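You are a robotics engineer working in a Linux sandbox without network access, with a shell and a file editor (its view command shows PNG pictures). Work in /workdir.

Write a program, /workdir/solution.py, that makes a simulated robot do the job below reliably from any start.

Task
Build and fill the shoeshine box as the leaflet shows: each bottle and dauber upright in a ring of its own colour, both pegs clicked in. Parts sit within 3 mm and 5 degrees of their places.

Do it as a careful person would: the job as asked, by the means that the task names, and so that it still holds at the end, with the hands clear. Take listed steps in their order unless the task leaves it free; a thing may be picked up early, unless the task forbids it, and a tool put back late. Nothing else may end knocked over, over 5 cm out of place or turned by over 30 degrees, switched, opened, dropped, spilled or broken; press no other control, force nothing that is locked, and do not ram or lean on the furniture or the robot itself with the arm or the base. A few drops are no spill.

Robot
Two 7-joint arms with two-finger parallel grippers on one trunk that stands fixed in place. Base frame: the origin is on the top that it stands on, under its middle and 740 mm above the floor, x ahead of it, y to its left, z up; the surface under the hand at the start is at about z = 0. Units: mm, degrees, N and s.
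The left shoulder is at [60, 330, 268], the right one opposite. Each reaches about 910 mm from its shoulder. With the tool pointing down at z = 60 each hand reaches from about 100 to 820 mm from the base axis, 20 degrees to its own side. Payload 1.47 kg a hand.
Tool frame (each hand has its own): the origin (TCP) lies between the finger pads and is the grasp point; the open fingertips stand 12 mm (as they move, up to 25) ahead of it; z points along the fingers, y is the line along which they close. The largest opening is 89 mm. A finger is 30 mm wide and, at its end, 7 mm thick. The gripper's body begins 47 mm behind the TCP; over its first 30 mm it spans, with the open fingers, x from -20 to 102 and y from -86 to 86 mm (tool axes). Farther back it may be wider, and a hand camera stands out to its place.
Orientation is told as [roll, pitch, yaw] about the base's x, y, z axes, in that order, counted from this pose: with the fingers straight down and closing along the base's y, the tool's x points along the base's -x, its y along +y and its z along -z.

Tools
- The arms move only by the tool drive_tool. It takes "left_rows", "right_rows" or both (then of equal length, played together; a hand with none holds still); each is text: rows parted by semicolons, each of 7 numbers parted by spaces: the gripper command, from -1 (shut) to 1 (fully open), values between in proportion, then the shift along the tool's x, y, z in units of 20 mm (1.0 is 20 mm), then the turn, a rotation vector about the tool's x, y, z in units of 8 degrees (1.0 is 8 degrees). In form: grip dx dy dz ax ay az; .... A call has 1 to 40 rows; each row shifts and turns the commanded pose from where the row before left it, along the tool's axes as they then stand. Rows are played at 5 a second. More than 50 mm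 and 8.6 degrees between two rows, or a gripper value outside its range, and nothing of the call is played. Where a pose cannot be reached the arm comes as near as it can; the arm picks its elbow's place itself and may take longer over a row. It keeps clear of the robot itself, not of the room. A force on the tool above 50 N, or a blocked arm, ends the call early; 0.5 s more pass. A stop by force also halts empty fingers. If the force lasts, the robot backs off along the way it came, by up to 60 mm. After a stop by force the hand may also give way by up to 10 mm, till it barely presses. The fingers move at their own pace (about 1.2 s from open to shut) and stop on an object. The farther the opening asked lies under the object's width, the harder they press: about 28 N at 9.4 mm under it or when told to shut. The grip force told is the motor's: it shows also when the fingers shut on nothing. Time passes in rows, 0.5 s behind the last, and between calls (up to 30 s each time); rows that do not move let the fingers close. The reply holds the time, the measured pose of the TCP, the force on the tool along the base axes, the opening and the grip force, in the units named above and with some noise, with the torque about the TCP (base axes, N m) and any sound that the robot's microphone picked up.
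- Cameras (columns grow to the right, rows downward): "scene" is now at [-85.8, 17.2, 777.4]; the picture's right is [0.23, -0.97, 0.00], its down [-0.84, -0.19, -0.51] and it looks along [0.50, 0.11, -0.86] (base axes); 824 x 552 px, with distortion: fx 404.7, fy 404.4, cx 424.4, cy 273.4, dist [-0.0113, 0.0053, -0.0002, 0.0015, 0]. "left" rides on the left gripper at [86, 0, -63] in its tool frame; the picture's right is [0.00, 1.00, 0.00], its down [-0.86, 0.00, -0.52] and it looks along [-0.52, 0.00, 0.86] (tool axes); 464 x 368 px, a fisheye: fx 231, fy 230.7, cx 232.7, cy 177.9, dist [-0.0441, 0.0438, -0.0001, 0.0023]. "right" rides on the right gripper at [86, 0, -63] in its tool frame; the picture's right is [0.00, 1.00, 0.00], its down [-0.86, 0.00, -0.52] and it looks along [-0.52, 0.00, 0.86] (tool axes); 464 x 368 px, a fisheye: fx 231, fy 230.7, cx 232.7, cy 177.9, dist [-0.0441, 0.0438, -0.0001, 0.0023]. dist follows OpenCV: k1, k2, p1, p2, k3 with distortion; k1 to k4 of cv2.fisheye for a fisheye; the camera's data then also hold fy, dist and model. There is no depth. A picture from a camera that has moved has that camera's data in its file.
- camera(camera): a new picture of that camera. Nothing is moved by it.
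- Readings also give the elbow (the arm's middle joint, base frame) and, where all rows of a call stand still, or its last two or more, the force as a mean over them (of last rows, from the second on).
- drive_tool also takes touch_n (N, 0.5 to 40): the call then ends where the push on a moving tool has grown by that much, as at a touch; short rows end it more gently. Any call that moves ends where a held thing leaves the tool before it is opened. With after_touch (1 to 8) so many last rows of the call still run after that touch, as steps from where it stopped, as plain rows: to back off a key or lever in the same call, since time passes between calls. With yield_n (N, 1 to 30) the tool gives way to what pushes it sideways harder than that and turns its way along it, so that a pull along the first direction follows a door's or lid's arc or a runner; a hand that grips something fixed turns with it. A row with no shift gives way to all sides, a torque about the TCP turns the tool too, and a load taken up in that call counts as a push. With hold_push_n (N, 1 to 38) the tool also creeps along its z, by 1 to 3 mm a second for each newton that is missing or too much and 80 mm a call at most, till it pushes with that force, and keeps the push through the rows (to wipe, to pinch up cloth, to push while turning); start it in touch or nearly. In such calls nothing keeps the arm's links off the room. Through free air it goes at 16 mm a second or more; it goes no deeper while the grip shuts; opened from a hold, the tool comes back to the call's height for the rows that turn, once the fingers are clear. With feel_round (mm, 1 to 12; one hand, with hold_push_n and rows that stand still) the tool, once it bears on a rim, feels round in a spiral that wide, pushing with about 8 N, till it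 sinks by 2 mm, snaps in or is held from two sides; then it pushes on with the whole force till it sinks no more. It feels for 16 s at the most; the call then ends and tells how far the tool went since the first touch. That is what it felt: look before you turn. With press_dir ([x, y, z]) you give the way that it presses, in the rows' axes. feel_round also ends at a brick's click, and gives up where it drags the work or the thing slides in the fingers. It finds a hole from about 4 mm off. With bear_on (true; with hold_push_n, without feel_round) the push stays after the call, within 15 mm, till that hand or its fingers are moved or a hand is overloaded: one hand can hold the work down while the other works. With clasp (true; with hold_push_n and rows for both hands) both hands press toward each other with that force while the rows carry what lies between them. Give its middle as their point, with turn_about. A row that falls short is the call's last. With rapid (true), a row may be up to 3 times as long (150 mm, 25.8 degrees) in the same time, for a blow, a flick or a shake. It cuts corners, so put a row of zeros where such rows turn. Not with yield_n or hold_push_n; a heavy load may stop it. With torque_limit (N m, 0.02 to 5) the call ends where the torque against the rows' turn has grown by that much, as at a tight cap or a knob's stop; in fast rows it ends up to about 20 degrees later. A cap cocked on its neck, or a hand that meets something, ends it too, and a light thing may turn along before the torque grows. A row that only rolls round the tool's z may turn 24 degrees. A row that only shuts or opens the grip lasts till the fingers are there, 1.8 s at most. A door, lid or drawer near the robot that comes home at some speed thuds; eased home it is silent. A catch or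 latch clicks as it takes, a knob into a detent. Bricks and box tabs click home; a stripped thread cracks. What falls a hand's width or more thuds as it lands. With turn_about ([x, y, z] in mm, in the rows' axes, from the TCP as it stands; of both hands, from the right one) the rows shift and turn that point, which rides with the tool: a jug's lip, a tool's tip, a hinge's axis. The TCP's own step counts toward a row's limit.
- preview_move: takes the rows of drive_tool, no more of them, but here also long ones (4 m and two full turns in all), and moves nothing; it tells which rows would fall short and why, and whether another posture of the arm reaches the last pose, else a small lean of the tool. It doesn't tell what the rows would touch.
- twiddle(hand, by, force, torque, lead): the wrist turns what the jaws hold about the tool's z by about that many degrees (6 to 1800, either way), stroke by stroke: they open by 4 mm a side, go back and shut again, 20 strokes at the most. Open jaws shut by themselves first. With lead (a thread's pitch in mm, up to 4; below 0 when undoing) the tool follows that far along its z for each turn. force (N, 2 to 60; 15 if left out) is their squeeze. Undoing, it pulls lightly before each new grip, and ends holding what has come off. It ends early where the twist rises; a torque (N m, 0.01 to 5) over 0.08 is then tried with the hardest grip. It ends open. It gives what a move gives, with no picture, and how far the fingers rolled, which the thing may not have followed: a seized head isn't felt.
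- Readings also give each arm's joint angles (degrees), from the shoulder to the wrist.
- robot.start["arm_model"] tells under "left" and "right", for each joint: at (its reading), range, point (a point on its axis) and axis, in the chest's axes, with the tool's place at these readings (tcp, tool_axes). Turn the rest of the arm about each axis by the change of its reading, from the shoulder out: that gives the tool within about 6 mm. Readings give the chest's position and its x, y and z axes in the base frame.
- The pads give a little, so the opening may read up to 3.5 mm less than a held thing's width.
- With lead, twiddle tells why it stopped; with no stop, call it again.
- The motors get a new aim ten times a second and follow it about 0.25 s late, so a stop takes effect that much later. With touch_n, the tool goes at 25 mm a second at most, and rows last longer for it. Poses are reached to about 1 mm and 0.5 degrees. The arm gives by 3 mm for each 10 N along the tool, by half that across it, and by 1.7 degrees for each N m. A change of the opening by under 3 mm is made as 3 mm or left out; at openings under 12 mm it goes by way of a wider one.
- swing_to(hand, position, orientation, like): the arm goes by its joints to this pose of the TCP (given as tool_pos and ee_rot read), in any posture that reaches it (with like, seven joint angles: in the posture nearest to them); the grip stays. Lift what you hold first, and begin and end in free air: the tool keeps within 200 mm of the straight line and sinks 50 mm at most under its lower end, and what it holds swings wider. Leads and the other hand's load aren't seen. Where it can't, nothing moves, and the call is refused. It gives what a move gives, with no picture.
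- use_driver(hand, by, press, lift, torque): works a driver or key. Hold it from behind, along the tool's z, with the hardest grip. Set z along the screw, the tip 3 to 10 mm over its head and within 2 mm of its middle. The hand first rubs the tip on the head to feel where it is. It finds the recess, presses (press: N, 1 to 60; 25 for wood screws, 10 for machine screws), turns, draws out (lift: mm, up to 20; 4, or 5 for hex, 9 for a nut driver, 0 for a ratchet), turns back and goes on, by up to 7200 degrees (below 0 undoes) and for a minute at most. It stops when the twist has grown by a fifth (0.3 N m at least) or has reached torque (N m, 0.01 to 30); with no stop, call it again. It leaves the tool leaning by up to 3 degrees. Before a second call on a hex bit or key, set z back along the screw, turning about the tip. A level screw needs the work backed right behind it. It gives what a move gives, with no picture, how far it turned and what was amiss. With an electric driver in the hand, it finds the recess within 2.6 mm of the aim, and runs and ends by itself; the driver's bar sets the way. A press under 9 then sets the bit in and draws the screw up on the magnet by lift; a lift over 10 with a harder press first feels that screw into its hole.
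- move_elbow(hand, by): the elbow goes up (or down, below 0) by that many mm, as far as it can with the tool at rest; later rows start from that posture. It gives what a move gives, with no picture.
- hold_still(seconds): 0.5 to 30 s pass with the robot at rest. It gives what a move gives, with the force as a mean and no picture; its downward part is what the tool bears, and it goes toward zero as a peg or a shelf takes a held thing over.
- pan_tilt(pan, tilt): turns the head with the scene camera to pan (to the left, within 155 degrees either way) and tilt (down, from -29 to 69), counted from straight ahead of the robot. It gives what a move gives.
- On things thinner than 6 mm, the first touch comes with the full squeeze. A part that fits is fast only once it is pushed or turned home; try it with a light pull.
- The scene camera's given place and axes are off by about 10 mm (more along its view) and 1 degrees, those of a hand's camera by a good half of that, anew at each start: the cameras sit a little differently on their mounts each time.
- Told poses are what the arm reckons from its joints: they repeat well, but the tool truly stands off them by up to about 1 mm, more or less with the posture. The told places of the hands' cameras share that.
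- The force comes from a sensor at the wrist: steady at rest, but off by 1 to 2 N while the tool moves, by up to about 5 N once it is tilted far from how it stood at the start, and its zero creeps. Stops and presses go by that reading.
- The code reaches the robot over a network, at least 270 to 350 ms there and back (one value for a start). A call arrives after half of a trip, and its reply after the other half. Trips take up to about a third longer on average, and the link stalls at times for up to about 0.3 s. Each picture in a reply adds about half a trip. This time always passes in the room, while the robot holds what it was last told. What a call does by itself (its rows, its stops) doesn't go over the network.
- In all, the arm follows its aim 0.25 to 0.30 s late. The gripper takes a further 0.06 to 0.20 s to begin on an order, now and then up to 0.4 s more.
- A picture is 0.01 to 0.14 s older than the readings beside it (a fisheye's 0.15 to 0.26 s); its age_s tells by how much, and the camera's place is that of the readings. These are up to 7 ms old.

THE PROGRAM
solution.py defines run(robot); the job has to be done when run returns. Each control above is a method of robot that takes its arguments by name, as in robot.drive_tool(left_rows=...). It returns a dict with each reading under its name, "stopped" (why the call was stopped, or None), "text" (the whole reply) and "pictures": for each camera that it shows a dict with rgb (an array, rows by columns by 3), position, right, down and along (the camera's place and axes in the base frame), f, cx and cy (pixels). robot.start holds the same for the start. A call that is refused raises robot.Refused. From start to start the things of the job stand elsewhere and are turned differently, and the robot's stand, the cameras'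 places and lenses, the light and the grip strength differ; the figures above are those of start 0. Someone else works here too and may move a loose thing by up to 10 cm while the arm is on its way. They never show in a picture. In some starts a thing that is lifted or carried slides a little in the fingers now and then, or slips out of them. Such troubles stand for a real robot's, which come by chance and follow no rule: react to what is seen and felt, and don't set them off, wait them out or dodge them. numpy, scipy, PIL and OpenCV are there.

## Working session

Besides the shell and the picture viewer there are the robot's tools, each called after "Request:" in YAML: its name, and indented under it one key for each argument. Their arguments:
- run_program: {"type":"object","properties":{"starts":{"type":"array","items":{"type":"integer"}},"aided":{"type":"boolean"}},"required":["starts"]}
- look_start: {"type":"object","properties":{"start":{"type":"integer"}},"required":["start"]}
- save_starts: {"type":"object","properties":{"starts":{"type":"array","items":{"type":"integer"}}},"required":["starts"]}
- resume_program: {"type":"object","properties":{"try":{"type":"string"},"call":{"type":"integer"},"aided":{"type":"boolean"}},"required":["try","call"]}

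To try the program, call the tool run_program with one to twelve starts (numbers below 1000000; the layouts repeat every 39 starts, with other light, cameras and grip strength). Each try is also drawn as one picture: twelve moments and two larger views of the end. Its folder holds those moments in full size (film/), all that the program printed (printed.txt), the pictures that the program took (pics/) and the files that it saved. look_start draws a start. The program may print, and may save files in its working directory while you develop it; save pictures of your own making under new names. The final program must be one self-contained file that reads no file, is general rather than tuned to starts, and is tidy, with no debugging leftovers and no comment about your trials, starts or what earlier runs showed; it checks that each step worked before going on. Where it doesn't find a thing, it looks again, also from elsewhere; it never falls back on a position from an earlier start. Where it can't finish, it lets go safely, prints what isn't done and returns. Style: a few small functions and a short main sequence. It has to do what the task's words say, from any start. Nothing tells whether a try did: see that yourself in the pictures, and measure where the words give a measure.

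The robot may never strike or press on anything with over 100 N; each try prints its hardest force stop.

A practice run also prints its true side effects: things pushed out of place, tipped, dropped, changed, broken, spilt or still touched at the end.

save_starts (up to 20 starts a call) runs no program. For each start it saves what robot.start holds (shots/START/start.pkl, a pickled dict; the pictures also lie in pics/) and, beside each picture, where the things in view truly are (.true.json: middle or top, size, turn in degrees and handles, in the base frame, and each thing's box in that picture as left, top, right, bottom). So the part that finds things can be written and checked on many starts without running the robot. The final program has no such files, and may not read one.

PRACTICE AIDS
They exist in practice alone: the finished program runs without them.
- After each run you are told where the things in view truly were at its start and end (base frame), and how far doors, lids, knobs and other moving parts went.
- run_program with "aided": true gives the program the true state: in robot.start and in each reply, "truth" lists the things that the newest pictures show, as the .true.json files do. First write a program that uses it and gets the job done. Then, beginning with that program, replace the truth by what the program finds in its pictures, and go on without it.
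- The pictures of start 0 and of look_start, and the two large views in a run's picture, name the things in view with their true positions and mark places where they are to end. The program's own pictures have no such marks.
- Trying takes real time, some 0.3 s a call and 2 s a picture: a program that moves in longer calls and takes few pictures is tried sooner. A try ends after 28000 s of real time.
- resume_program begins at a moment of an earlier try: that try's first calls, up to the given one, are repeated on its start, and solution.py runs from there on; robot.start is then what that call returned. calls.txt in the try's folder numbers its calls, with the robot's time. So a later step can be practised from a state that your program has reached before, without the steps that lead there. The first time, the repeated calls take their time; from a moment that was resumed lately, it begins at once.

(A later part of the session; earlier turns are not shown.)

```bash
cd /workdir && cp -r src dev/src_v9 && dev/build.sh clean && cat src/a_geo.py src/b_shapes.py src/c_see.py
```

```text
1276 solution.py
"""Build and fill the shoeshine box with two arms. Lengths are in mm, angles in degrees."""
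from collections import namedtuple
from copy import copy
from functools import cache, partial
from itertools import islice, product

import cv2
import numpy as np
from numpy.linalg import inv, norm
from scipy import ndimage
from scipy.spatial import ConvexHull, distance
from scipy.spatial.transform import Rotation


# ---------------------------------------------------------------- geometry

def pose(x=0, y=0, z=0, yaw=0, pitch=0, roll=0):
    T = np.eye(4)
    T[:3, :3] = Rotation.from_euler('xyz', [roll, pitch, yaw], degrees=True).as_matrix()
    T[:3, 3] = x, y, z
    return T


def screw(step):
    """The pose that shifts by step[:3] and turns by the rotation vector step[3:]."""
    T = np.eye(4)
    T[:3, :3], T[:3, 3] = cv2.Rodrigues(np.radians(step[3:]))[0], step[:3]
    return T


def between(A, B):
    """The step, in A's axes, that leads from pose A to pose B."""
    T = inv(A) @ B
    return np.r_[T[:3, 3], Rotation.from_matrix(T[:3, :3]).as_rotvec(degrees=True)]


def placed(T, points):
    return np.asarray(points) @ T[:3, :3].T + T[:3, 3]


def yaw_of(T):
    return np.degrees(np.arctan2(T[1, 0], T[0, 0]))


def wrapped(angle):
    return (angle + 180) % 360 - 180


def downward(x, y, z, yaw=0, lean=0):
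    """A tool pose with the fingers down, the camera towards yaw and the hand leaning that way."""
    return pose(x, y, z, yaw, lean, 180)


# ---------------------------------------------------------------- shapes

def prism(outline, axis, low, high):
    return np.array([np.insert(np.array(outline, float), axis, v, 1) for v in (low, high)])


def box(x0, x1, y0, y1, z0, z1):
    return prism([(x0, y0), (x1, y0), (x1, y1), (x0, y1)], 2, z0, z1)


def mirrored(prisms, axis):
    return prisms + [p * np.where(np.arange(3) == axis, -1, 1) for p in prisms]


def circle(x, y, z, radius, count):
    a = np.arange(count) * 2 * np.pi / count
    return np.c_[x + radius * np.cos(a), y + radius * np.sin(a), z + 0 * a]


def along(a, b, step=3):
    """Points on the line from a to b, each with the line's direction."""
    a, b = np.array([a, b], float)
    count = max(1, int(norm(b - a) / step))
    return np.c_[a + np.outer((np.arange(count) + .5) / count, b - a), np.tile((b - a) / norm(b - a), (count, 1))]


class Shape:
    """Convex prisms, a turned profile of (radius, height) about an upright axis, and drawn marks."""

    def __init__(self, prisms=(), profile=(), axis=(0, 0), circles=(), lines=()):
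        self.axis, self.circles = np.r_[axis, 0], circles
        self.bands = [(a, b) for a, b in zip(profile, profile[1:]) if b[1] > a[1]]
        self.solids = list(prisms) + [np.array([circle(*axis, z, r, 16) for r, z in band]) for band in self.bands]
        self.planes = np.array([np.resize(np.unique(ConvexHull(np.vstack(s)).equations.round(5), axis=0),
                                          (18 if profile else 8, 4)) for s in self.solids])
        edges = [along(*ends) for p in prisms for i in range(p.shape[1])
                 for ends in (p[0, [i - 1, i]], p[1, [i - 1, i]], p[:, i])]
        marks = [along(*ends) for ends in lines]
        for x, y, z, r in list(circles) + [(*axis, z, r) for r, z in profile]:
            rim = circle(x, y, z, r, max(16, int(2 * r)))
            marks.append(np.c_[rim, np.cross([0, 0, 1], rim - [x, y, z]) / r])
        self.lines = np.vstack([e[self.creased(e)] for e in edges] + marks)
        self.radius, self.height = norm(self.lines[:, :2], axis=1).max(), self.lines[:, 2].max()

    def depth(self, points):
        """How far the points lie outside each face of each solid."""
        return np.tensordot(points, self.planes[..., :3], (-1, 2)) + self.planes[..., 3]

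    def contains(self, points, margin=0):
        inside = (self.depth(points) <= -margin).all(-1).any(-1)
        for x, y, _, radius in self.circles:
            inside &= np.hypot(points[..., 0] - x, points[..., 1] - y) > radius + margin
        return inside

    def creased(self, edge):
        """Which points of an edge lie neither inside the shape nor on a flat face of it."""
        side = np.cross(edge[0, 3:], [.31, .53, .79])
        probes = circle(0, 0, 0, .2 / norm(side), 36) @ [side, np.cross(edge[0, 3:], side), side]
        count = (self.depth(edge[:, None, :3] + probes) < 0).all(3).any(2).sum(1)
        return (abs(count - 18) > 2) & (count < 35)

    def hides(self, points, eye):
        a, b = self.depth(points) + .25, self.depth(eye) + .25
        t = a / (a - b + 1e-9)
        enter, leave = np.where(a > 0, np.where(b > 0, 2, t), 0), np.where(b > 0, t, 1)
        return (enter.max(2) < leave.min(2)).any(1)

    def edges(self, eye):
        """Points and directions of the edges and outlines that are seen from the eye."""
        found = [self.lines]
        x, y, z = eye - self.axis
        for (r0, z0), (r1, z1) in self.bands:
            spread = np.arccos(np.clip((r0 + (r1 - r0) * (z - z0) / (z1 - z0)) / np.hypot(x, y), -1, 1))
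            for a in np.arctan2(y, x) + np.array([spread, -spread]):
                found.append(along(*[self.axis + [r * np.cos(a), r * np.sin(a), h] for r, h in ((r0, z0), (r1, z1))], 2))
        found = np.vstack(found)
        return found[~self.hides(found[:, :3], eye)]


def apart(shape, A, B):
    """The most that a point of the shape moves between two poses."""
    return norm(placed(A - B, shape.lines[:, :3]), axis=1).max()


def frame_shape():
    wall = prism([(-80, 0), (80, 0), (80, 65), (43, 136), (-43, 136), (-80, 65)], 0, 126, 142)
    horn = prism([(20.6, 136), (43, 136), (35.7, 150), (20.6, 150)], 0, 126, 142)
    ribs = [box(116, 126, 72.8, 78.8, 12, 62), box(116, 126, 57.2, 63.2, 12, 62)]
    end = [wall, box(116, 126, -57.2, 57.2, 12, 37.5)] + mirrored([horn] + ribs, 1)
    return Shape(mirrored(end, 0) + [box(-126, 126, -80, 80, 0, 12)], circles=[(x, 0, 136, 4.3) for x in (-134, 134)])


def rest_shape():
    outline = [(-104.1, -1.7, .3), (-101.5, -11, 10.4), (-96, -18.1, 17.9), (-89, -22.9, 22.8), (-80, -26.1, 26.3),
               (-65, -26.3, 27.3), (-45, -24.1, 28), (-25, -21.6, 28.8), (-10, -22.1, 29.7), (5, -25.9, 31.9),
               (20, -30.2, 33.9), (35, -33.8, 34.3), (50, -35, 32.6), (65, -36, 29.8), (78, -35.2, 24.6),
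               (90, -29.9, 15.9), (99, -22, 6.3), (104.1, -11, -3.7)]
    sole = [prism([(a[0], a[1]), (b[0], b[1]), (b[0], b[2]), (a[0], a[2])], 2, 0, 16.3)
            for a, b in zip(outline, outline[1:])]
    slot = box(-25.55, 25.55, -7.7, 7.7, 0, 16.3)[1]
    return Shape(sole + [box(-47.8, -36.3, -20.2, 20.2, 16.3, 27.3)], lines=[slot[[i - 1, i]] for i in range(4)])


RING_X = (-87, -29, 29, 87)
RING_Y = {'bottle': 27, 'dauber': -35}
SHAPES = {
    'frame': frame_shape(),
    'board': Shape([box(-125.5, 125.5, -4, 4, 0, 50)]),
    'plate': Shape([box(-125, 125, -55.25, 55.25, 0, 8)], [(6, 8), (6, 15), (7.8, 15), (7.8, 32)], (0, -7),
                   [(x, RING_Y[kind], 8, r) for x in RING_X for kind, r in (('bottle', 24.85), ('dauber', 18.7))]),
    'bottle': Shape(profile=[(17.8, 1), (17.8, 16.8), (17.8, 41.6), (17.8, 56), (14.85, 63.3), (14.85, 87)]),
    'dauber': Shape(profile=[(9.6, 0), (9.6, 15.7), (11.8, 15.7), (11.8, 42), (7.2, 55), (8.6, 58), (8.6, 84), (6.1, 86)]),
    'bar': Shape([box(-148, 148, -20, 20, 9.5, 23.5), box(-24.7, 24.7, -6.8, 6.8, 23.5, 38)]
                 + mirrored([box(109, 125, -19, 19, 0, 9.5)], 0), circles=[(x, 0, 23.5, 4.3) for x in (-134, 134)]),
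    'peg': Shape(profile=[(3.85, 0), (3.85, 28.5), (8.9, 28.5), (8.9, 39), (7, 41)]),
    'rest': rest_shape(),
    'rack': Shape([box(-90, 90, -13, 13, -6, 0)] + mirrored([box(-90, 90, 5, 13, 0, 14)], 1)),
    'block': Shape([box(-45, 45, -23, 23, 0, 32)], circles=[(x, 0, 32, 4.3) for x in (-23, 23)]),
    'hand': Shape([box(-60, 105, -66, 66, -260, -47), box(-30, 30, -60, 60, -47, 25)]),
    'leaflet': Shape([prism([(-75, 6), (75, 266), (77, 265), (-63, 5)], 1, -210, 210)]),
    'overhang': Shape([prism([(-66, 0), (77, 255), (77, 0)], 1, -210, 210)]),
}


def balls(x0, x1, y0, y1, z0, z1, radius):
    """Balls (x, y, z, radius) that fill a box."""
    rows = [np.linspace(a + radius, b - radius, int(np.ceil((b - a - 2 * radius) / radius / 1.5)) + 1)
            for a, b in ((x0, x1), (y0, y1), (z0, z1))]
    return np.array(list(product(*rows, [radius])))


def moved(T, spheres):
    return np.c_[placed(T, spheres[:, :3]), spheres[:, 3]]


def tip_ahead(opening):
    return np.interp(opening, [20, 40, 64, 89], [25, 24.5, 21, 12])


@cache
def hand_balls(opening):
    w, tip = opening / 2, tip_ahead(opening)
    finger = np.vstack([balls(-15, 15, w, w + 8, tip - 42, tip, 4), balls(-15, 15, w, w + 22, tip - 58, tip - 38, 8),
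                        balls(-10, 10, w + 4, w + 41, -85, tip - 50, 10)])
    return np.vstack([finger, finger * [1, -1, 1, 1], balls(-22, 33, -50, 50, -85, -47, 12),
                      balls(-39, 39, -52, 52, -260, -70, 39), balls(-59, -31, -22, 22, -126, -78, 12),
                      balls(72, 104, -22, 22, -104, -61, 12), balls(40, 80, -15, 15, -130, -95, 15)])


def rod(a, b, radius):
    return np.array([[*p, radius] for p in np.linspace(a, b, int(norm(np.subtract(b, a)) / radius * 1.5) + 2)])


MAST = np.vstack([rod((0, 0, 0), (0, 0, 10), 50), balls(-110, 60, -28, 28, 40, 104, 14), rod((-10, 0, 90), (-70, 0, 750), 22)])

COLUMNS = np.vstack([rod((60, y, 50), (60, y, 300), 56) for y in (330, -330)])


# ---------------------------------------------------------------- seeing

CAMERA = pose(86.25, 0, -63, pitch=-31.17) @ pose(yaw=90)
ON_TABLE, IN_HAND, EDGE_ON = (3, 3, .7, 0, 0, 2), (.7, 1, 4, 1, 2, 1), (.3, 1, .3, .5, .3, 1)  # slacks for fits


class Thing:
    def __init__(self, kind, T, colour=None):
        self.kind, self.pose, self.colour, self.shape = kind, T, colour, SHAPES[kind]
        self.hinge = np.eye(4)

    def __str__(self):
        return f'{self.colour} {self.kind}' if self.colour else self.kind

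    def middle(self):
        return placed(self.pose, [0, 0, self.shape.height / 2])

    def level(self):
        """Count the thing's steps from its middle, along the axes of the table."""
        self.hinge = inv(self.pose) @ pose(*self.middle())
        return self

    def join(self, part, T):
        """From now on count the edges of a part at T as this thing's own."""
        added = [placed(inv(self.pose) @ T, solid) for solid in part.shape.solids]
        self.shape = Shape(self.shape.solids + added, circles=self.shape.circles)

    def hides(self, points, eye):
        back = inv(self.pose)
        return self.shape.hides(placed(back, points), placed(back, eye))


class Picture:
    """A hand camera's picture. Its mount is the correction that leads from the told place to the true one."""

    def __init__(self, data, mount):
        self.data, self.mount, self.rgb = data, mount, data['rgb']
        self.told = pose(*data['position'])
        self.told[:3, :3] = Rotation.from_matrix(np.c_[data['right'], data['down'], data['along']]).as_matrix()
        self.light = (self.rgb.astype(np.float32) / 255) ** 1.3

    @property
    def pose(self):
        return self.told @ self.mount

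    def project(self, points):
        d = self.data
        x, y, z = np.moveaxis(placed(inv(self.pose), points), -1, 0)
        r = np.hypot(x, y) + 1e-9
        angle = np.minimum(np.arctan2(r, z), 1.5)
        scale = angle * np.polyval(np.r_[d['dist'][::-1], 1], angle ** 2) / r
        return np.stack([d['cx'] + d['f'] * x * scale, d['cy'] + d['fy'] * y * scale], -1)

    def frame(self, opening):
        """Mark where the picture shows neither the hand nor the dark rim of the lens."""
        self.open = np.zeros(self.rgb.shape[:2], np.uint8)
        cv2.circle(self.open, (int(self.data['cx']), int(self.data['cy'])), 236, 1, -1)
        self.open[:4] = self.open[-4:] = self.open[:, :4] = self.open[:, -4:] = 0
        return self.leave_out(moved(self.told @ inv(CAMERA), hand_balls(opening)))

    def leave_out(self, spheres):
        local = placed(inv(self.pose), spheres[:, :3])
        ahead = local[:, 2] > spheres[:, 3] + 12
        size = 1.1 * self.data['f'] * np.arcsin(spheres[ahead, 3] / norm(local[ahead], axis=1)) + 3
        for (u, v), r in zip(self.project(spheres[ahead, :3]), size):
            cv2.circle(self.open, (int(u), int(v)), int(r), 0, -1)
        return self

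    def balance(self):
        """Tints (red over green, green over blue, brightness) as they differ from the grey of the table."""
        self.leave_out(np.vstack([MAST, COLUMNS]))
        table = self.project(np.array(list(product(range(0, 700, 8), range(-600, 600, 8), [0]))))
        red, green, blue = np.log(cv2.GaussianBlur(self.rgb, (0, 0), .6).astype(np.float32) + 8).transpose(2, 0, 1)
        self.tints = np.dstack([red - green, green - blue, np.maximum(np.maximum(red, green), blue)])
        seen, grey = sample(self.tints, table[sample(self.open, table) > 0]), np.zeros(3)
        for _ in range(3):
            off = norm((seen - grey)[:, :2], axis=1)
            grey = np.median(seen[off <= np.quantile(off, .35)], axis=0)
        self.tints -= np.float32(grey)
        self.likes = {}
        return self

    def like(self, material):
        """How much each pixel looks like this material."""
        if material not in self.likes:
            middle, spread = np.float32(MATERIALS[material])
            self.likes[material] = 1 / (1 + (((self.tints - middle) ** 2) @ spread ** -2) ** 3)
        return self.likes[material]

    def beside(self, things):
        """Where the picture shows none of these things."""
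        free = self.open.copy()
        for thing in things:
            for solid in thing.shape.solids:
                corners = placed(thing.pose, np.vstack(solid))
                hull = cv2.convexHull(self.project(np.vstack(corners + corners[:, None]) / 2).round().astype(np.int32))
                cv2.fillConvexPoly(free, hull, 0)
                cv2.polylines(free, [hull], True, 0, 2)
        return free

    def match(self, thing, others, reach):
        """For points on the thing's edges: how their pixel moves with them, the gap to an edge, and its strength."""
        eye = self.pose[:3, 3]
        edges = thing.shape.edges(placed(inv(thing.pose), eye))
        points, ways = placed(thing.pose, edges[:, :3]), edges[:, 3:] @ thing.pose[:3, :3].T
        pixels = self.project(points)
        seen = sample(self.open, pixels) > 0
        for other in others:
            if other is not thing:
                seen[seen] = ~other.hides(points[seen], eye)
        points, ways, pixels = points[seen], ways[seen], pixels[seen]
        slope = self.project(points[:, None] + np.eye(3)) - pixels[:, None]
        way = np.einsum('ni,nij->nj', ways, slope)
        way /= norm(way, axis=1, keepdims=True) + 1e-9
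        across = way[:, ::-1] * [-1, 1]
        aside, ahead = [abs(a @ pixels.T - (a * pixels).sum(1, keepdims=True)) for a in (across, way)]
        lone = ~((aside > .5) & (aside < 3) & (ahead < 2.2)).any(1) | (reach > 3)
        gap, strength = self.nearest_edge(pixels[lone], way[lone], across[lone], reach)
        return points[lone], np.einsum('nij,nj->ni', slope[lone], across[lone]), gap, strength

    def nearest_edge(self, pixels, way, across, reach):
        steps = np.arange(-reach - 2, reach + 2.1, .5)
        line = pixels[:, None] + steps[:, None] * across[:, None]
        light = sum(sample(self.light, line + k * way[:, None], cv2.INTER_CUBIC) for k in (-1.2, 0, 1.2)) / 3
        light = light * 200 / (abs(light).mean((1, 2), keepdims=True) + 1e-3) ** .23
        rise = norm(light[:, 4:] + light[:, 3:-1] - light[:, 1:-3] - light[:, :-4], axis=2) / 5
        steps, rows, expected = steps[3:-3], np.arange(len(pixels)), np.zeros(len(pixels))
        if reach > 4:
            shifts = np.array([s for s in product(steps[::2], repeat=2) if norm(s) <= steps[-1]])
            votes = np.minimum(rise, 20)[rows, np.rint(2 * (shifts @ across.T - steps[0])).astype(int) + 1].sum(1)
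            expected = across @ shifts[np.argmax(votes * (1 - .1 * norm(shifts, axis=1) / reach))]
        peaks = (rise[:, 1:-1] >= rise[:, :-2]) & (rise[:, 1:-1] > rise[:, 2:])
        worth = peaks * np.sqrt(rise[:, 1:-1]) * np.exp(-((steps - expected[:, None]) / min(reach, 4)) ** 2)
        best = worth.argmax(1)
        a, b, c = rise[rows, best], rise[rows, best + 1], rise[rows, best + 2]
        gap = steps[best] + np.clip(.25 * (a - c) / (a - 2 * b + c - 1e-9), -.5, .5)
        return gap, np.clip((b - 4) / 10, 0, 1) * peaks[rows, best]


def sample(image, pixels, method=cv2.INTER_NEAREST):
    if not pixels.size:
        return np.zeros(pixels.shape[:-1] + image.shape[2:])
    values = cv2.remap(image, pixels.reshape(len(pixels), -1, 2).astype(np.float32), None, method)
    return values.reshape(pixels.shape[:-1] + image.shape[2:])


def levers(T, points, pulls):
    """How the pulls at these points grow with a step of the body at pose T."""
    pulls = pulls @ T[:3, :3]
    return np.c_[pulls, np.radians(np.cross(placed(inv(T), points), pulls))]


def fit(slacks, pictures, others=(), reaches=(10, 4, 2, 2), mount_slack=(0,) * 6):
    """Move the things, each within its slack, till their edges lie on those in the pictures.

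    Gives for each thing the share of its edges that were found there, which is low if little of it is in view.
    """
    things = list(slacks)
    firmness = 1 / (np.concatenate([*slacks.values(), mount_slack]) + 1e-3) ** 2
    gone = np.zeros(len(firmness))
    for reach in reaches:
        blocks = []
        for picture, (k, thing) in product(pictures, enumerate(things)):
            points, pulls, gap, strength = picture.match(thing, {*things, *others}, reach)
            block = np.zeros((len(gap), len(gone)))
            block[:, 6 * k:6 * k + 6] = levers(thing.pose @ thing.hinge, points, pulls)
            block[:, -6:] = -levers(picture.pose, points, pulls)
            blocks.append((block, gap, strength, np.full(len(gap), k)))
        slope, gap, strength, owner = map(np.concatenate, zip(*blocks))
        step = np.zeros(len(gone))
        for width in reach * np.array([1, .5, .25, .2, .2]):
            weighted = slope.T * strength / (1 + ((slope @ step - gap) / width) ** 2)
            step = np.linalg.solve(weighted @ slope + np.diag(firmness), weighted @ gap - firmness * gone)
        gone += step
        for thing, own in zip(things, step.reshape(-1, 6)):
            thing.pose = thing.pose @ thing.hinge @ screw(own) @ inv(thing.hinge)
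        pictures[0].mount[:] = pictures[0].mount @ screw(step[-6:])
    found = (strength > .2) & (abs(slope @ step - gap) < 1)
    return [found[owner == k].sum() / max((owner == k).sum(), len(t.shape.lines) / 8, 25) for k, t in enumerate(things)]


def refit(thing, pictures, others, widely=True):
    """Fit a standing thing near its known place. Gives the share of its edges that were found, and the pose.

    Most edges of the box look the same from a wall's thickness farther along it, so a wide fit also starts there.
    """
    results = []
    for shift, reaches in [(0, ()), (0, (13,)), (14, ()), (-14, ())] if widely else [(0, ())]:
        seen = copy(thing)
        seen.pose = thing.pose @ pose(shift)
        share = fit({seen: ON_TABLE}, pictures, others, (*reaches, 6, 3, 2))[0]
        results.append((share - .08 * bool(results), seen.pose))
    return max(results, key=lambda r: r[0])


# ---------------------------------------------------------------- finding

MATERIALS = {  # the middle and the spread of their tints
    'oak': ((.31, .35, 0), (.13, .16, 1)), 'walnut': ((.33, .24, -.3), (.14, .17, 1)),
    'pine': ((.17, .33, .15), (.11, .15, .7)), 'brass': ((.25, .85, 0), (.22, .36, 1)),
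    'paper': ((.05, .08, .5), (.12, .14, .33)), 'black': ((.02, 0, -1.2), (.13, .13, .9)),
    'brown': ((.37, .22, -.4), (.16, .17, .9)), 'red': ((.95, .03, 0), (.42, .17, 1)),
    'blue': ((-.24, -.48, -.2), (.25, .28, 1)),
}
STANDING = {  # materials, or None for the thing's own colour, and the heights where they show
    'frame': (('walnut', 11), ('walnut', 125)), 'plate': (('pine', 7),), 'rest': (('walnut', 15), ('brass', 26)),
    'bar': (('oak', 23),), 'board': (('oak', 49),), 'block': (('pine', 31),), 'leaflet': (('paper', 8),),
    'bottle': ((None, 86), (None, 55)), 'dauber': ((None, 78), ('pine', 34)), 'peg': (('brass', 36),),
}
LYING = {  # the same for fallen things, and from where to where along the thing
    'bottle': ((None, 18, 42, 87), ('paper', 18, 17, 42), (None, 18, 0, 17)), 'peg': (('brass', 7),),
    'dauber': ((None, 12, 55, 86), ('pine', 12, 16, 55), ('black', 12, 0, 16)), 'board': (('oak', 7),),
}
FALLEN = {'bottle': pose(-44, 0, 17.8, pitch=90), 'dauber': pose(-43, 0, 11.8, pitch=90),
          'peg': pose(-20, 0, 3.8, pitch=80), 'board': pose(0, 25, 4, roll=90)}
COLOURS = ('black', 'brown', 'red', 'blue')
ROUND = ('bottle', 'dauber', 'peg')
YAWS = {'plate': range(0, 360, 4), 'rest': range(0, 360, 4), 'frame': range(0, 180, 3), 'bar': range(0, 180, 3),
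        'board': range(0, 180, 2), 'block': range(0, 180, 10), 'leaflet': range(-30, 31, 2)}
TABLE = (-40, 800, -800, 800)
CELL = 2.5


def layer(pictures, masks, material, z, area):
    """From above: how much the pictures agree that this material is at height z."""
    size = [int((area[k + 1] - area[k]) / CELL / 4) for k in (0, 2)]
    x, y = np.meshgrid(*[area[2 * k] + (np.arange(size[k]) * 4 + 1.5) * CELL for k in (0, 1)])
    total, views = 0, .4
    for picture, mask in zip(pictures, masks):
        pixels = cv2.resize(picture.project(np.dstack([x, y, z + 0 * x])), None, fx=4, fy=4)
        total, views = total + sample(mask * picture.like(material), pixels, cv2.INTER_LINEAR), views + sample(mask, pixels)
    return np.float32(total / views)


def stencil(shape, rest, z, low=0, high=999):
    """From above: weights for the resting shape's section at height z, and against a band around it."""
    reach = int(norm(placed(rest, shape.lines[:, :3])[:, :2], axis=1).max() / CELL) + 6
    x, y = np.meshgrid(*[np.arange(-reach, reach + 1) * CELL] * 2)
    own = placed(inv(rest), np.dstack([x, y, z + 0 * x]))
    inside = shape.contains(own) & (own[..., 2] > low) & (own[..., 2] < high)
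    band = ndimage.binary_dilation(inside, iterations=5) & ~ndimage.binary_dilation(inside)
    return np.float32(inside / inside.sum() - band / band.sum())


def spot(thing, pictures, known, area=TABLE, foot=0, fallen=False):
    """Put the thing where the pictures look most like it, apart from the known things. Gives the likeness."""
    rest, looks = (FALLEN[thing.kind], LYING[thing.kind]) if fallen else (pose(), STANDING[thing.kind])
    masks, best = [p.beside(known) for p in pictures], -1
    pairs = [(layer(pictures, masks, material or thing.colour, foot + where[0], area), stencil(thing.shape, rest, *where))
             for material, *where in looks]
    for yaw in YAWS.get(thing.kind, range(0, 360, 10) if fallen else [0]):
        turn = cv2.getRotationMatrix2D((len(pairs[0][1]) // 2,) * 2, -yaw, 1)
        score = np.mean([cv2.filter2D(seen, -1, cv2.warpAffine(weights, turn, weights.shape), borderType=cv2.BORDER_REPLICATE)
                         for seen, weights in pairs], axis=0)
        _, top, _, (u, v) = cv2.minMaxLoc(score)
        if top > best:
            best, thing.pose = top, pose(area[0] + u * CELL, area[2] + v * CELL, foot, yaw) @ rest
    return best


def find(thing, pictures, known):
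    """Find a thing that stands on the table, or a board in its rack. Gives whether it is clearly seen there."""
    likeness = spot(thing, pictures, known, foot=6 * (thing.kind == 'board'))
    share = fit({thing.level(): (10, 10, 0, 0, 0, 0 if thing.kind in ROUND else 5)}, pictures, known, (5, 3, 2))[0]
    return likeness + share + 2 * cover(thing, pictures) > (.75 if thing.kind == 'peg' else 1.25)


def cover(thing, pictures):
    """How much more the pictures show the thing's materials within its outline than just outside."""
    inside, outside = [0], [0]
    for picture in pictures:
        like = np.max([picture.like(m or thing.colour) for m, *_ in STANDING[thing.kind] + LYING.get(thing.kind, ())], axis=0)
        own = picture.open - picture.beside([thing])
        inside.append(like[own > 0])
        outside.append(like[cv2.dilate(own, np.ones((7, 7))) * picture.open > own])
    return np.hstack(inside).mean() - np.hstack(outside).mean()


def capped(thing, pictures, known):
    """How much the pictures show the thing's first material where it belongs, which tells its colour and its ends."""
    material, z = STANDING[thing.kind][0]
    points, likes = placed(thing.pose, [[0, 0, z - k] for k in (0, 3, 6, 9)]), [0]
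    for picture in pictures:
        pixels, hidden = picture.project(points), np.any([t.hides(points, picture.pose[:3, 3]) for t in known], axis=0)
        likes.append(sample(picture.like(material or thing.colour), pixels)[(sample(picture.open, pixels) > 0) & ~hidden])
    return np.hstack(likes).mean()


def around(points, margin):
    return np.clip(np.c_[np.min(points, 0) - margin, np.max(points, 0) + margin][:2].T, TABLE[::2], TABLE[1::2]).T.ravel()


def rated(thing, guess, pitch, roll, pictures, known):
    """Fit a thing freely from this guess, tilted so. Gives how well its edges and colours match, and its pose."""
    middle = pose(z=thing.shape.height / 2)
    thing.pose = guess @ middle @ pose(pitch=pitch, roll=roll) @ inv(middle)
    share = fit({thing.level(): (10, 10, 10, 15, 15, 10)}, pictures, known, (10, 6, 4, 4))[0]
    points = placed(thing.pose, thing.shape.lines[:, :3])
    parts = (points, 2.5), (.25 * points + .75 * thing.middle(), -1.5)
    inside = sum(t.shape.contains(placed(inv(t.pose), part), margin).mean() for t, (part, margin) in product(known, parts))
    sunk, in_robot = max(0, -points[:, 2].min()), clearance(np.r_[thing.middle(), 0][None], []) < -10
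    colours = 2 * cover(thing, pictures) + capped(thing, pictures, known) - .5
    return share + colours - 2 * inside - sunk / 25 - in_robot, pose(z=sunk) @ thing.pose


def askew(T):
    """Whether a thing at this pose neither stands nor lies, which is the less likely."""
    return .3 < abs(T[2, 2]) < .99


def search(thing, pictures, known, hunches, area):
    """Find a thing that may stand, lie or lean on something. Gives how well it matches there."""
    guesses, results = list(hunches), []
    for foot, fallen in product((0, 12, 46), {False, thing.kind in FALLEN}):
        spot(thing, pictures, [t for t in known if not foot or t.kind not in ('frame', 'plate', 'rack')], area, foot, fallen)
        guesses.append(thing.pose)
    for tilts in [(0, 0), (0, 180), (0, 25), (0, -25), (20, 0), (-20, 0)], [(0, 0), (0, 12), (0, -12), (0, 40), (0, -40)]:
        results += [rated(thing, T, *tilt, pictures, known) for T, tilt in product(guesses, tilts)]
        score, T = max(results, key=lambda r: r[0] - .25 * askew(r[1]))
        guesses = [T]
    thing.pose = T @ pose(yaw=np.degrees(np.arctan2(T[2, 1], T[2, 0])) * (thing.kind in ROUND))
    if thing.kind == 'board' and thing.middle()[2] < 7.5:
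        thing.pose = pose(*thing.middle()[:2], yaw=yaw_of(T)) @ FALLEN['board']
    elif thing.kind == 'board' and T[2, 2] < 0:
        thing.pose = T @ pose(z=thing.shape.height, roll=180)
    return score
```

```bash
cd /workdir && cat src/d_arm.py src/e_plan.py
```

```text
# ---------------------------------------------------------------- arms

CRUISE = 290
WRIST = 247  # behind the TCP
OUT_OF_REACH = 'out of reach'


class Arm:
    def __init__(self, robot, name, side):
        self.robot, self.name, self.side, self.model = robot, name, side, robot.start['arm_model'][name]
        self.chest = pose(*robot.start['chest position'])
        self.shoulder = placed(self.chest, self.model['point'][0])
        self.mount, self.opening, self.barred = np.eye(4), 89, []
        self.held = self.pinch = None
        self.read(robot.start)

    def read(self, reply):
        own = {key[len(self.name) + 1:]: value for key, value in reply.items() if key.startswith(self.name)}
        self.tool = pose(*own['tool_pos'], *own['ee_rot'][::-1]) @ pose(pitch=180)
        self.joints, self.force = np.array(own['joint angles']), np.array(own['wrist_force'])
        self.width, self.reply = own['grip_width'], reply
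        return reply['stopped']

    def chain(self, joints):
        """The tool's pose, and a point and the axis of each joint, at these angles."""
        T, points, axes = self.chest, [], []
        for point, axis, turn in zip(self.model['point'], np.array(self.model['axis']), joints - self.model['at']):
            points.append(placed(T, point))
            axes.append(T[:3, :3] @ axis)
            T = T @ screw(np.r_[point, axis * turn]) @ screw(np.r_[np.negative(point), 0, 0, 0])
        return T @ np.r_[np.c_[np.transpose(self.model['tool_axes']), self.model['tcp']], [[0, 0, 0, 1]]], points, axes

    def own(self, x, y, z, yaw, lean):
        """A pose that is given for the left arm, on this arm's side."""
        return downward(x, self.side * y, z, self.side * yaw, lean)

    def bearing(self, T):
        x, y, _ = T[:3, 3] - self.shoulder
        return np.degrees(np.arctan2(y, x))

    def twist(self, T):
        return wrapped(yaw_of(T) - self.bearing(T))

    def posture(self, T):
        """Joint angles that give this pose with the elbow straight above."""
        joints = np.array([-self.side * self.bearing(T), -10, 0, 120, 0, 70, self.side * self.twist(T)])
        free = [0, 1, 3, 4, 5, 6]
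        for _ in range(30):
            tool, points, axes = self.chain(joints)
            miss = np.r_[T[:3, 3] - tool[:3, 3], 3.5 * tool[:3, :3] @ between(tool, T)[3:]]
            if norm(miss) < .1:
                break
            slope = np.c_[np.radians(np.cross(axes, tool[:3, 3] - points)), 3.5 * np.array(axes)].T[:, free]
            step = np.linalg.solve(slope.T @ slope + .03 * np.eye(6), slope.T @ miss)
            joints[free] += step * min(1, 20 / abs(step).max())
        return joints

    def call(self, control, **arguments):
        """Gives why the call was stopped or refused, if it was."""
        try:
            return self.read(control(**arguments))
        except self.robot.Refused:
            return OUT_OF_REACH

    def swing(self, T):
        turn = Rotation.from_matrix((T @ pose(pitch=180))[:3, :3]).as_euler('xyz', degrees=True)
        return self.call(self.robot.swing_to, hand=self.name, position=T[:3, 3].tolist(),
                         orientation=turn.tolist(), like=self.posture(T).tolist())

    def rows(self, route, pace):
        steps = []
        for way in map(between, (self.tool, *route), route):
            count = int(max(norm(way[:3]) / pace, norm(way[3:]) / min(pace, 7))) + 1
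            steps += [between(screw(way * k / count), screw(way * (k + 1) / count)) for k in range(count)]
        rows = [' '.join(f'{v:.5f}' for v in (self.opening / 44.5 - 1, *step[:3] / 20, *step[3:] / 8)) for step in steps]
        return [{self.name + '_rows': '; '.join(rows[k:k + 40])} for k in range(0, len(rows), 40)]

    def move(self, *route, pace=45, **options):
        """Go straight through these poses, by pace mm a row."""
        for rows in self.rows(route, pace):
            if stopped := self.call(self.robot.drive_tool, **rows, **options):
                return stopped

    def lower(self, T, force, pace=3, via=()):
        """Go gently towards a pose till something resists. Gives how far above it the tool has stopped."""
        self.move(*via, T, pace=pace, touch_n=force)
        return self.tool[2, 3] - T[2, 3]

    def wipe(self, *route, force=4, pace=.6, **options):
        """Go slowly through these poses, pushing down all the way and sinking in where it can."""
        return self.move(*route, pace=pace, hold_push_n=force, press_dir=(-self.tool[2, :3]).tolist(), **options)

    def fingers(self, opening):
        self.opening = opening
        return self.move(self.tool)

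    def holds(self):
        return self.opening == 0 and self.width > 4

    def grip(self):
        return Grip(inv(self.held), self.pinch)

    def rise(self):
        return self.move(backed(self.tool), above(backed(self.tool))) if self.tool[2, 3] < CRUISE - 10 else None

    def hub(self, T, bearings=(-50, 45), least=290):
        """The pose like T from which the arm can swing clear of the mast, its own column and the leaflet."""
        bearing = self.bearing(T)
        safe = self.side * np.clip(self.side * bearing, *bearings)
        reach = np.clip(norm(T[:2, 3] - self.shoulder[:2]), least, 420)
        hub = pose(*self.shoulder[:2], CRUISE + 15, safe) @ pose(reach, yaw=-bearing)
        hub[:3, :3] = hub[:3, :3] @ T[:3, :3]
        return downward(*hub[:2, 3], CRUISE + 90, yaw_of(hub)) if steep(T) else hub

    def travel(self, *route):
        """Go high over the table to a place above this route, if the hand can follow it from there."""
        T, stopped = route[-1], self.rise()
        if not stopped and (steep(self.tool) or norm((self.hub(self.tool) - self.tool)[:2, 3]) > 30):
            stopped = self.move(self.hub(self.tool))
        stopped = stopped or self.swing(self.hub(T))
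        if not stopped and abs(self.bearing(self.tool) - self.bearing(T)) > 8:
            stopped = self.swing(self.hub(T, (-120, 120), 220))
        if stopped == OUT_OF_REACH or not stopped and not self.reaches(above(route[0]), *route):
            self.barred.append(T)
            return OUT_OF_REACH
        return stopped or self.move(above(route[0]))

    def reaches(self, *route):
        return 'every row is in reach' in self.robot.preview_move(**self.rows(route, 45)[0])

    def span(self, T):
        """How far the wrist is from the shoulder."""
        arm = placed(T, [0, 0, -WRIST]) - self.shoulder
        return np.hypot(arm @ T[:3, 2], norm(np.cross(arm, T[:3, 2])) - 76)

    def ease(self, T, opening, things):
        """The room in mm that the hand has at T, less something for a cramped or stretched arm."""
        spheres = moved(T, hand_balls(opening))
        lowest = (spheres[:, 2] - spheres[:, 3]).min()
        if lowest < -1 or T[2, 2] > -.4:
            return -99
        near, far, twist = self.span(T), self.span(above(T)), abs(self.twist(T))
        *knuckles, wrist = placed(T, [[0, 25, -40], [0, -25, -40], [0, 0, -WRIST]])[:, :2]
        own = norm(knuckles - self.shoulder[:2], axis=1).min()
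        other = norm([*knuckles, wrist] - self.shoulder[:2] * [1, -1], axis=1).min()
        cramped = steep(T) and (wrist[0] < 120 or norm(wrist - self.shoulder[:2]) < 210)
        barred = any(abs(between(T, B)).max() < 10 for B in self.barred)
        if barred or cramped or near < 100 or far > 630 or twist > 160 or own < 116 or other < 180:
            return -99
        strain = np.maximum([150 - near, far - 590, twist - 135, 4 * (140 - own), 260 - other], 0).sum()
        return min(clearance(spheres, things), 4 * (lowest + 1)) - strain / 12

    def look(self):
        """A picture, placed by the last reading of the tool, which has to be at rest."""
        data = self.robot.camera(camera=self.name)['pictures'][self.name]
        return Picture({**data, 'position': (self.tool @ CAMERA)[:3, 3]}, self.mount).frame(round(self.width))


def above(T):
    return pose(z=max(CRUISE - T[2, 3], 0)) @ T


def backed(T):
    """The pose from which the open fingers come down to T, within the plane between them."""
    up = np.cross(T[:3, 1], np.cross([0, 0, 1], T[:3, 1]))
    return pose(*30 * up / norm(up)) @ T


def steep(T):
    return T[2, 2] > -.8


def clearance(spheres, things, most=12):
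    centres, radii = spheres[:, :3], spheres[:, 3]
    gaps = [distance.cdist(centres, MAST[:, :3]) - MAST[:, 3] - 10, distance.cdist(centres[:, :2], COLUMNS[[0, -1], :2]) - 66]
    least = min(most, (np.hstack(gaps).min(1) - radii).min())
    for thing in things:
        shape, local = thing.shape, placed(inv(thing.pose), centres)
        near = np.maximum(norm(local[:, :2], axis=1) - shape.radius, local[:, 2] - shape.height) - radii < most
        if near.any():
            least = min(least, (shape.depth(local[near]).max(2).min(1) - radii[near]).min())
    return least


# ---------------------------------------------------------------- planning

PINCH = {  # where the fingers take each kind of standing thing, and its width there
    'board': ((0, 0, 33), 8), 'plate': ((0, -7, 17), 15.6), 'bottle': ((0, 0, 74), 29.7), 'dauber': ((0, 0, 70), 17.2),
    'bar': ((0, 0, 32.5), 13.6), 'peg': ((0, 0, 40.5), 17.8), 'rest': ((-20, 3.9, 12), 57),
}
WAISTS = {  # the same for fallen things (x is up, z runs along them), and how far the fingers reach below that place
    'bottle': [(pose(z=36), 35.6, 10), (pose(z=36), 35.6, 4)], 'dauber': [(pose(z=29), 23.6, 9)],
    'peg': [(pose(z=34), 17.8, 7), (pose(z=12), 7.7, 3.5)],
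    'board': [(pose(x, 0, 25, 90, 0, 90), 50, dip) for x in (55, -55, 85, -85, 112, -112) for dip in (9, 2.5)],
}
WIDE, NARROW = 16, 8
Grip = namedtuple('Grip', 'tool width cost spare', defaults=[0, WIDE])  # the tool's pose is in the thing's own axes
Plan = namedtuple('Plan', 'worth arm thing grip')


def turns(kind):
    """The turns after which a thing looks the same."""
    return [pose(yaw=a) for a in range(0, 360, 15 if kind in ROUND else 180 if kind in ('board', 'bar') else 360)]


def top_grips(kind):
    (x, y, z), width = PINCH[kind]
    yaws = {'plate': range(0, 360, 15), 'rest': (0, 180)}.get(kind, [0])
    shifts = range(-90, 91, 30) if kind == 'board' else [0]
    leans = range(-45, 46, 15) if kind in RING_Y else range(-30, 31, 15)
    for yaw, shift, lean in product(yaws, shifts, leans):
        slant = np.sin(np.radians(lean))
        on_pad = pose((12 if kind in RING_Y else -16) * slant, 0, 10 - 6 * abs(slant) - tip_ahead(width))
        cost = abs(lean) / 10 + abs(shift) / 20 + (kind == 'plate') * abs(yaw % 180 - 90) / 30
        yield Grip(downward(x + shift, y, z, yaw, lean) @ on_pad, width, cost)


def side_grips(kind):
    leans, rolls = (0, 30, -30, 45, -45), (0, 25, -25) if kind == 'board' else [0]
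    for (waist, width, dip), lean, roll, yaw, spare in product(WAISTS.get(kind, []), leans, rolls, (0, 180), (WIDE, NARROW)):
        tips = waist @ pose(yaw=roll) @ pose(-dip - .42 * abs(roll), pitch=90 - lean) @ downward(15 * np.sign(lean), 0, 0, yaw)
        cost = abs(lean) / 15 + abs(roll) / 8 + abs(waist[0, 3]) / 50 - dip / 3 + (WIDE - spare) / 4
        yield Grip(tips @ pose(z=-tip_ahead(width)), width, cost, spare)


def easiest(arm, kind, poses, grip, spare, things):
    """How easy this grip is at best, at which of these poses of the thing, and after which of its turns."""
    options = [(arm.ease(T @ turn @ grip.tool, round(grip.width + spare), things), T, turn)
               for T in poses for turn in turns(kind)]
    return max(options, key=lambda o: o[0] - abs(arm.twist(o[1] @ o[2] @ grip.tool)) / 400, default=(-99, None, None))


def plan(arms, thing, grips, goals, things):
    """The best arm and grip to bring a thing to one of these poses."""
    others, best = [t for t in things if t is not thing], Plan(-99, None, thing, None)
    for grip, arm in product(sorted(grips, key=lambda g: g.cost), arms):
        if best.worth > 13 - grip.cost:
            break
        taking, T, turn = easiest(arm, thing.kind, [thing.pose], grip, grip.spare, others)
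        setting = easiest(arm, thing.kind, goals, grip, NARROW, others)[0] if taking > 0 else 0
        worth = min(taking, setting) + max(taking, setting) / 6 - grip.cost - norm(T[:2, 3] - arm.shoulder[:2]) / 1000
        if setting > 0 and worth > best.worth:
            best = Plan(worth, arm, thing, grip._replace(tool=turn @ grip.tool))
    return best


def fingertips(arms, points, others, leans=(0, 15, -15)):
    """How easy it is to set the shut fingertips on these points, one after another, with which arm and poses."""
    options = []
    for arm, yaw, lean in product(arms, range(0, 360, 30), leans):
        route = [downward(*point, yaw, lean) @ pose(-11 * np.sign(lean), 0, -tip_ahead(0)) for point in points]
        ease = min(3, arm.span(route[-1]) - 135, *[arm.ease(T, 0, others) for T in route])
        options.append((ease - abs(lean) / 15 - norm(between(arm.tool, route[0])) / 400, ease, arm, route))
    return max(options, key=lambda o: o[0])[1:]


def room(thing, T, others, most):
    edges = thing.shape.lines[::len(thing.shape.lines) // 40, :4] * [1, 1, 1, 0]
    return clearance(moved(T, np.vstack([edges, edges * [1, 0, 0, 0] + [0, 0, thing.shape.height / 2, 0]])), others, most)


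def plan_drag(arms, thing, others):
    """The best arm, and the route of its fingertips, to draw a fallen thing over the table to where a grip reaches it."""
    x, y, _ = thing.pose[:3, 2 * (thing.kind in ROUND)]
    heading, best = np.degrees(np.arctan2(y, x)), (-99, None, None)
    flat, now = pose(*thing.middle()[:2], yaw=heading) @ FALLEN.get(thing.kind, pose()), room(thing, thing.pose, others, 0)
    grips = [grip for grip in (*side_grips(thing.kind), *top_grips(thing.kind)) if grip.cost < 2]
    ways = [(turn, 0) for turn in range(0, 360, 180 if thing.kind in ROUND else 15)]
    ways += [(0, 80), (180, -80)] * (thing.kind == 'board')
    for length, (turn, ahead) in product((35, 70, 110, 160), ways):
        top = placed(thing.pose, [ahead, 0, thing.shape.height / 2]) + [0, 0, 5]
        shifts = np.linspace(0, length * pose(yaw=heading + turn)[:3, 0], 9)
        if min(room(thing, pose(*shift) @ thing.pose, others, 0) for shift in shifts) > now - 2:
            ease, arm, route = fingertips(arms, top + shifts[::4], others, range(-30, 31, 15))
            T = pose(*shifts[-1]) @ flat
            after = plan(arms, Thing(thing.kind, T), grips, [T], others).worth
            worth = np.clip(after, -10, 6) + room(thing, T, others, 30) / 5 - length / 50
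            if ease > 1 and worth > best[0]:
                best = worth, arm, route
    return best[1:]


def free_spots(thing, others, rest, yaws):
    """The poses on the table between the arms that leave the most room around the thing."""
    spots = [pose(x, y, yaw=yaw) @ rest for x, y, yaw in product(range(170, 480, 30), range(-240, 241, 30), yaws)]
    rooms = np.array([room(thing, T, others, 80) for T in spots])
    order = np.argsort([abs(T[1, 3]) / 20 for T in spots] - rooms)
    return [spots[k] for k in order if rooms[k] > 5][:24]
```

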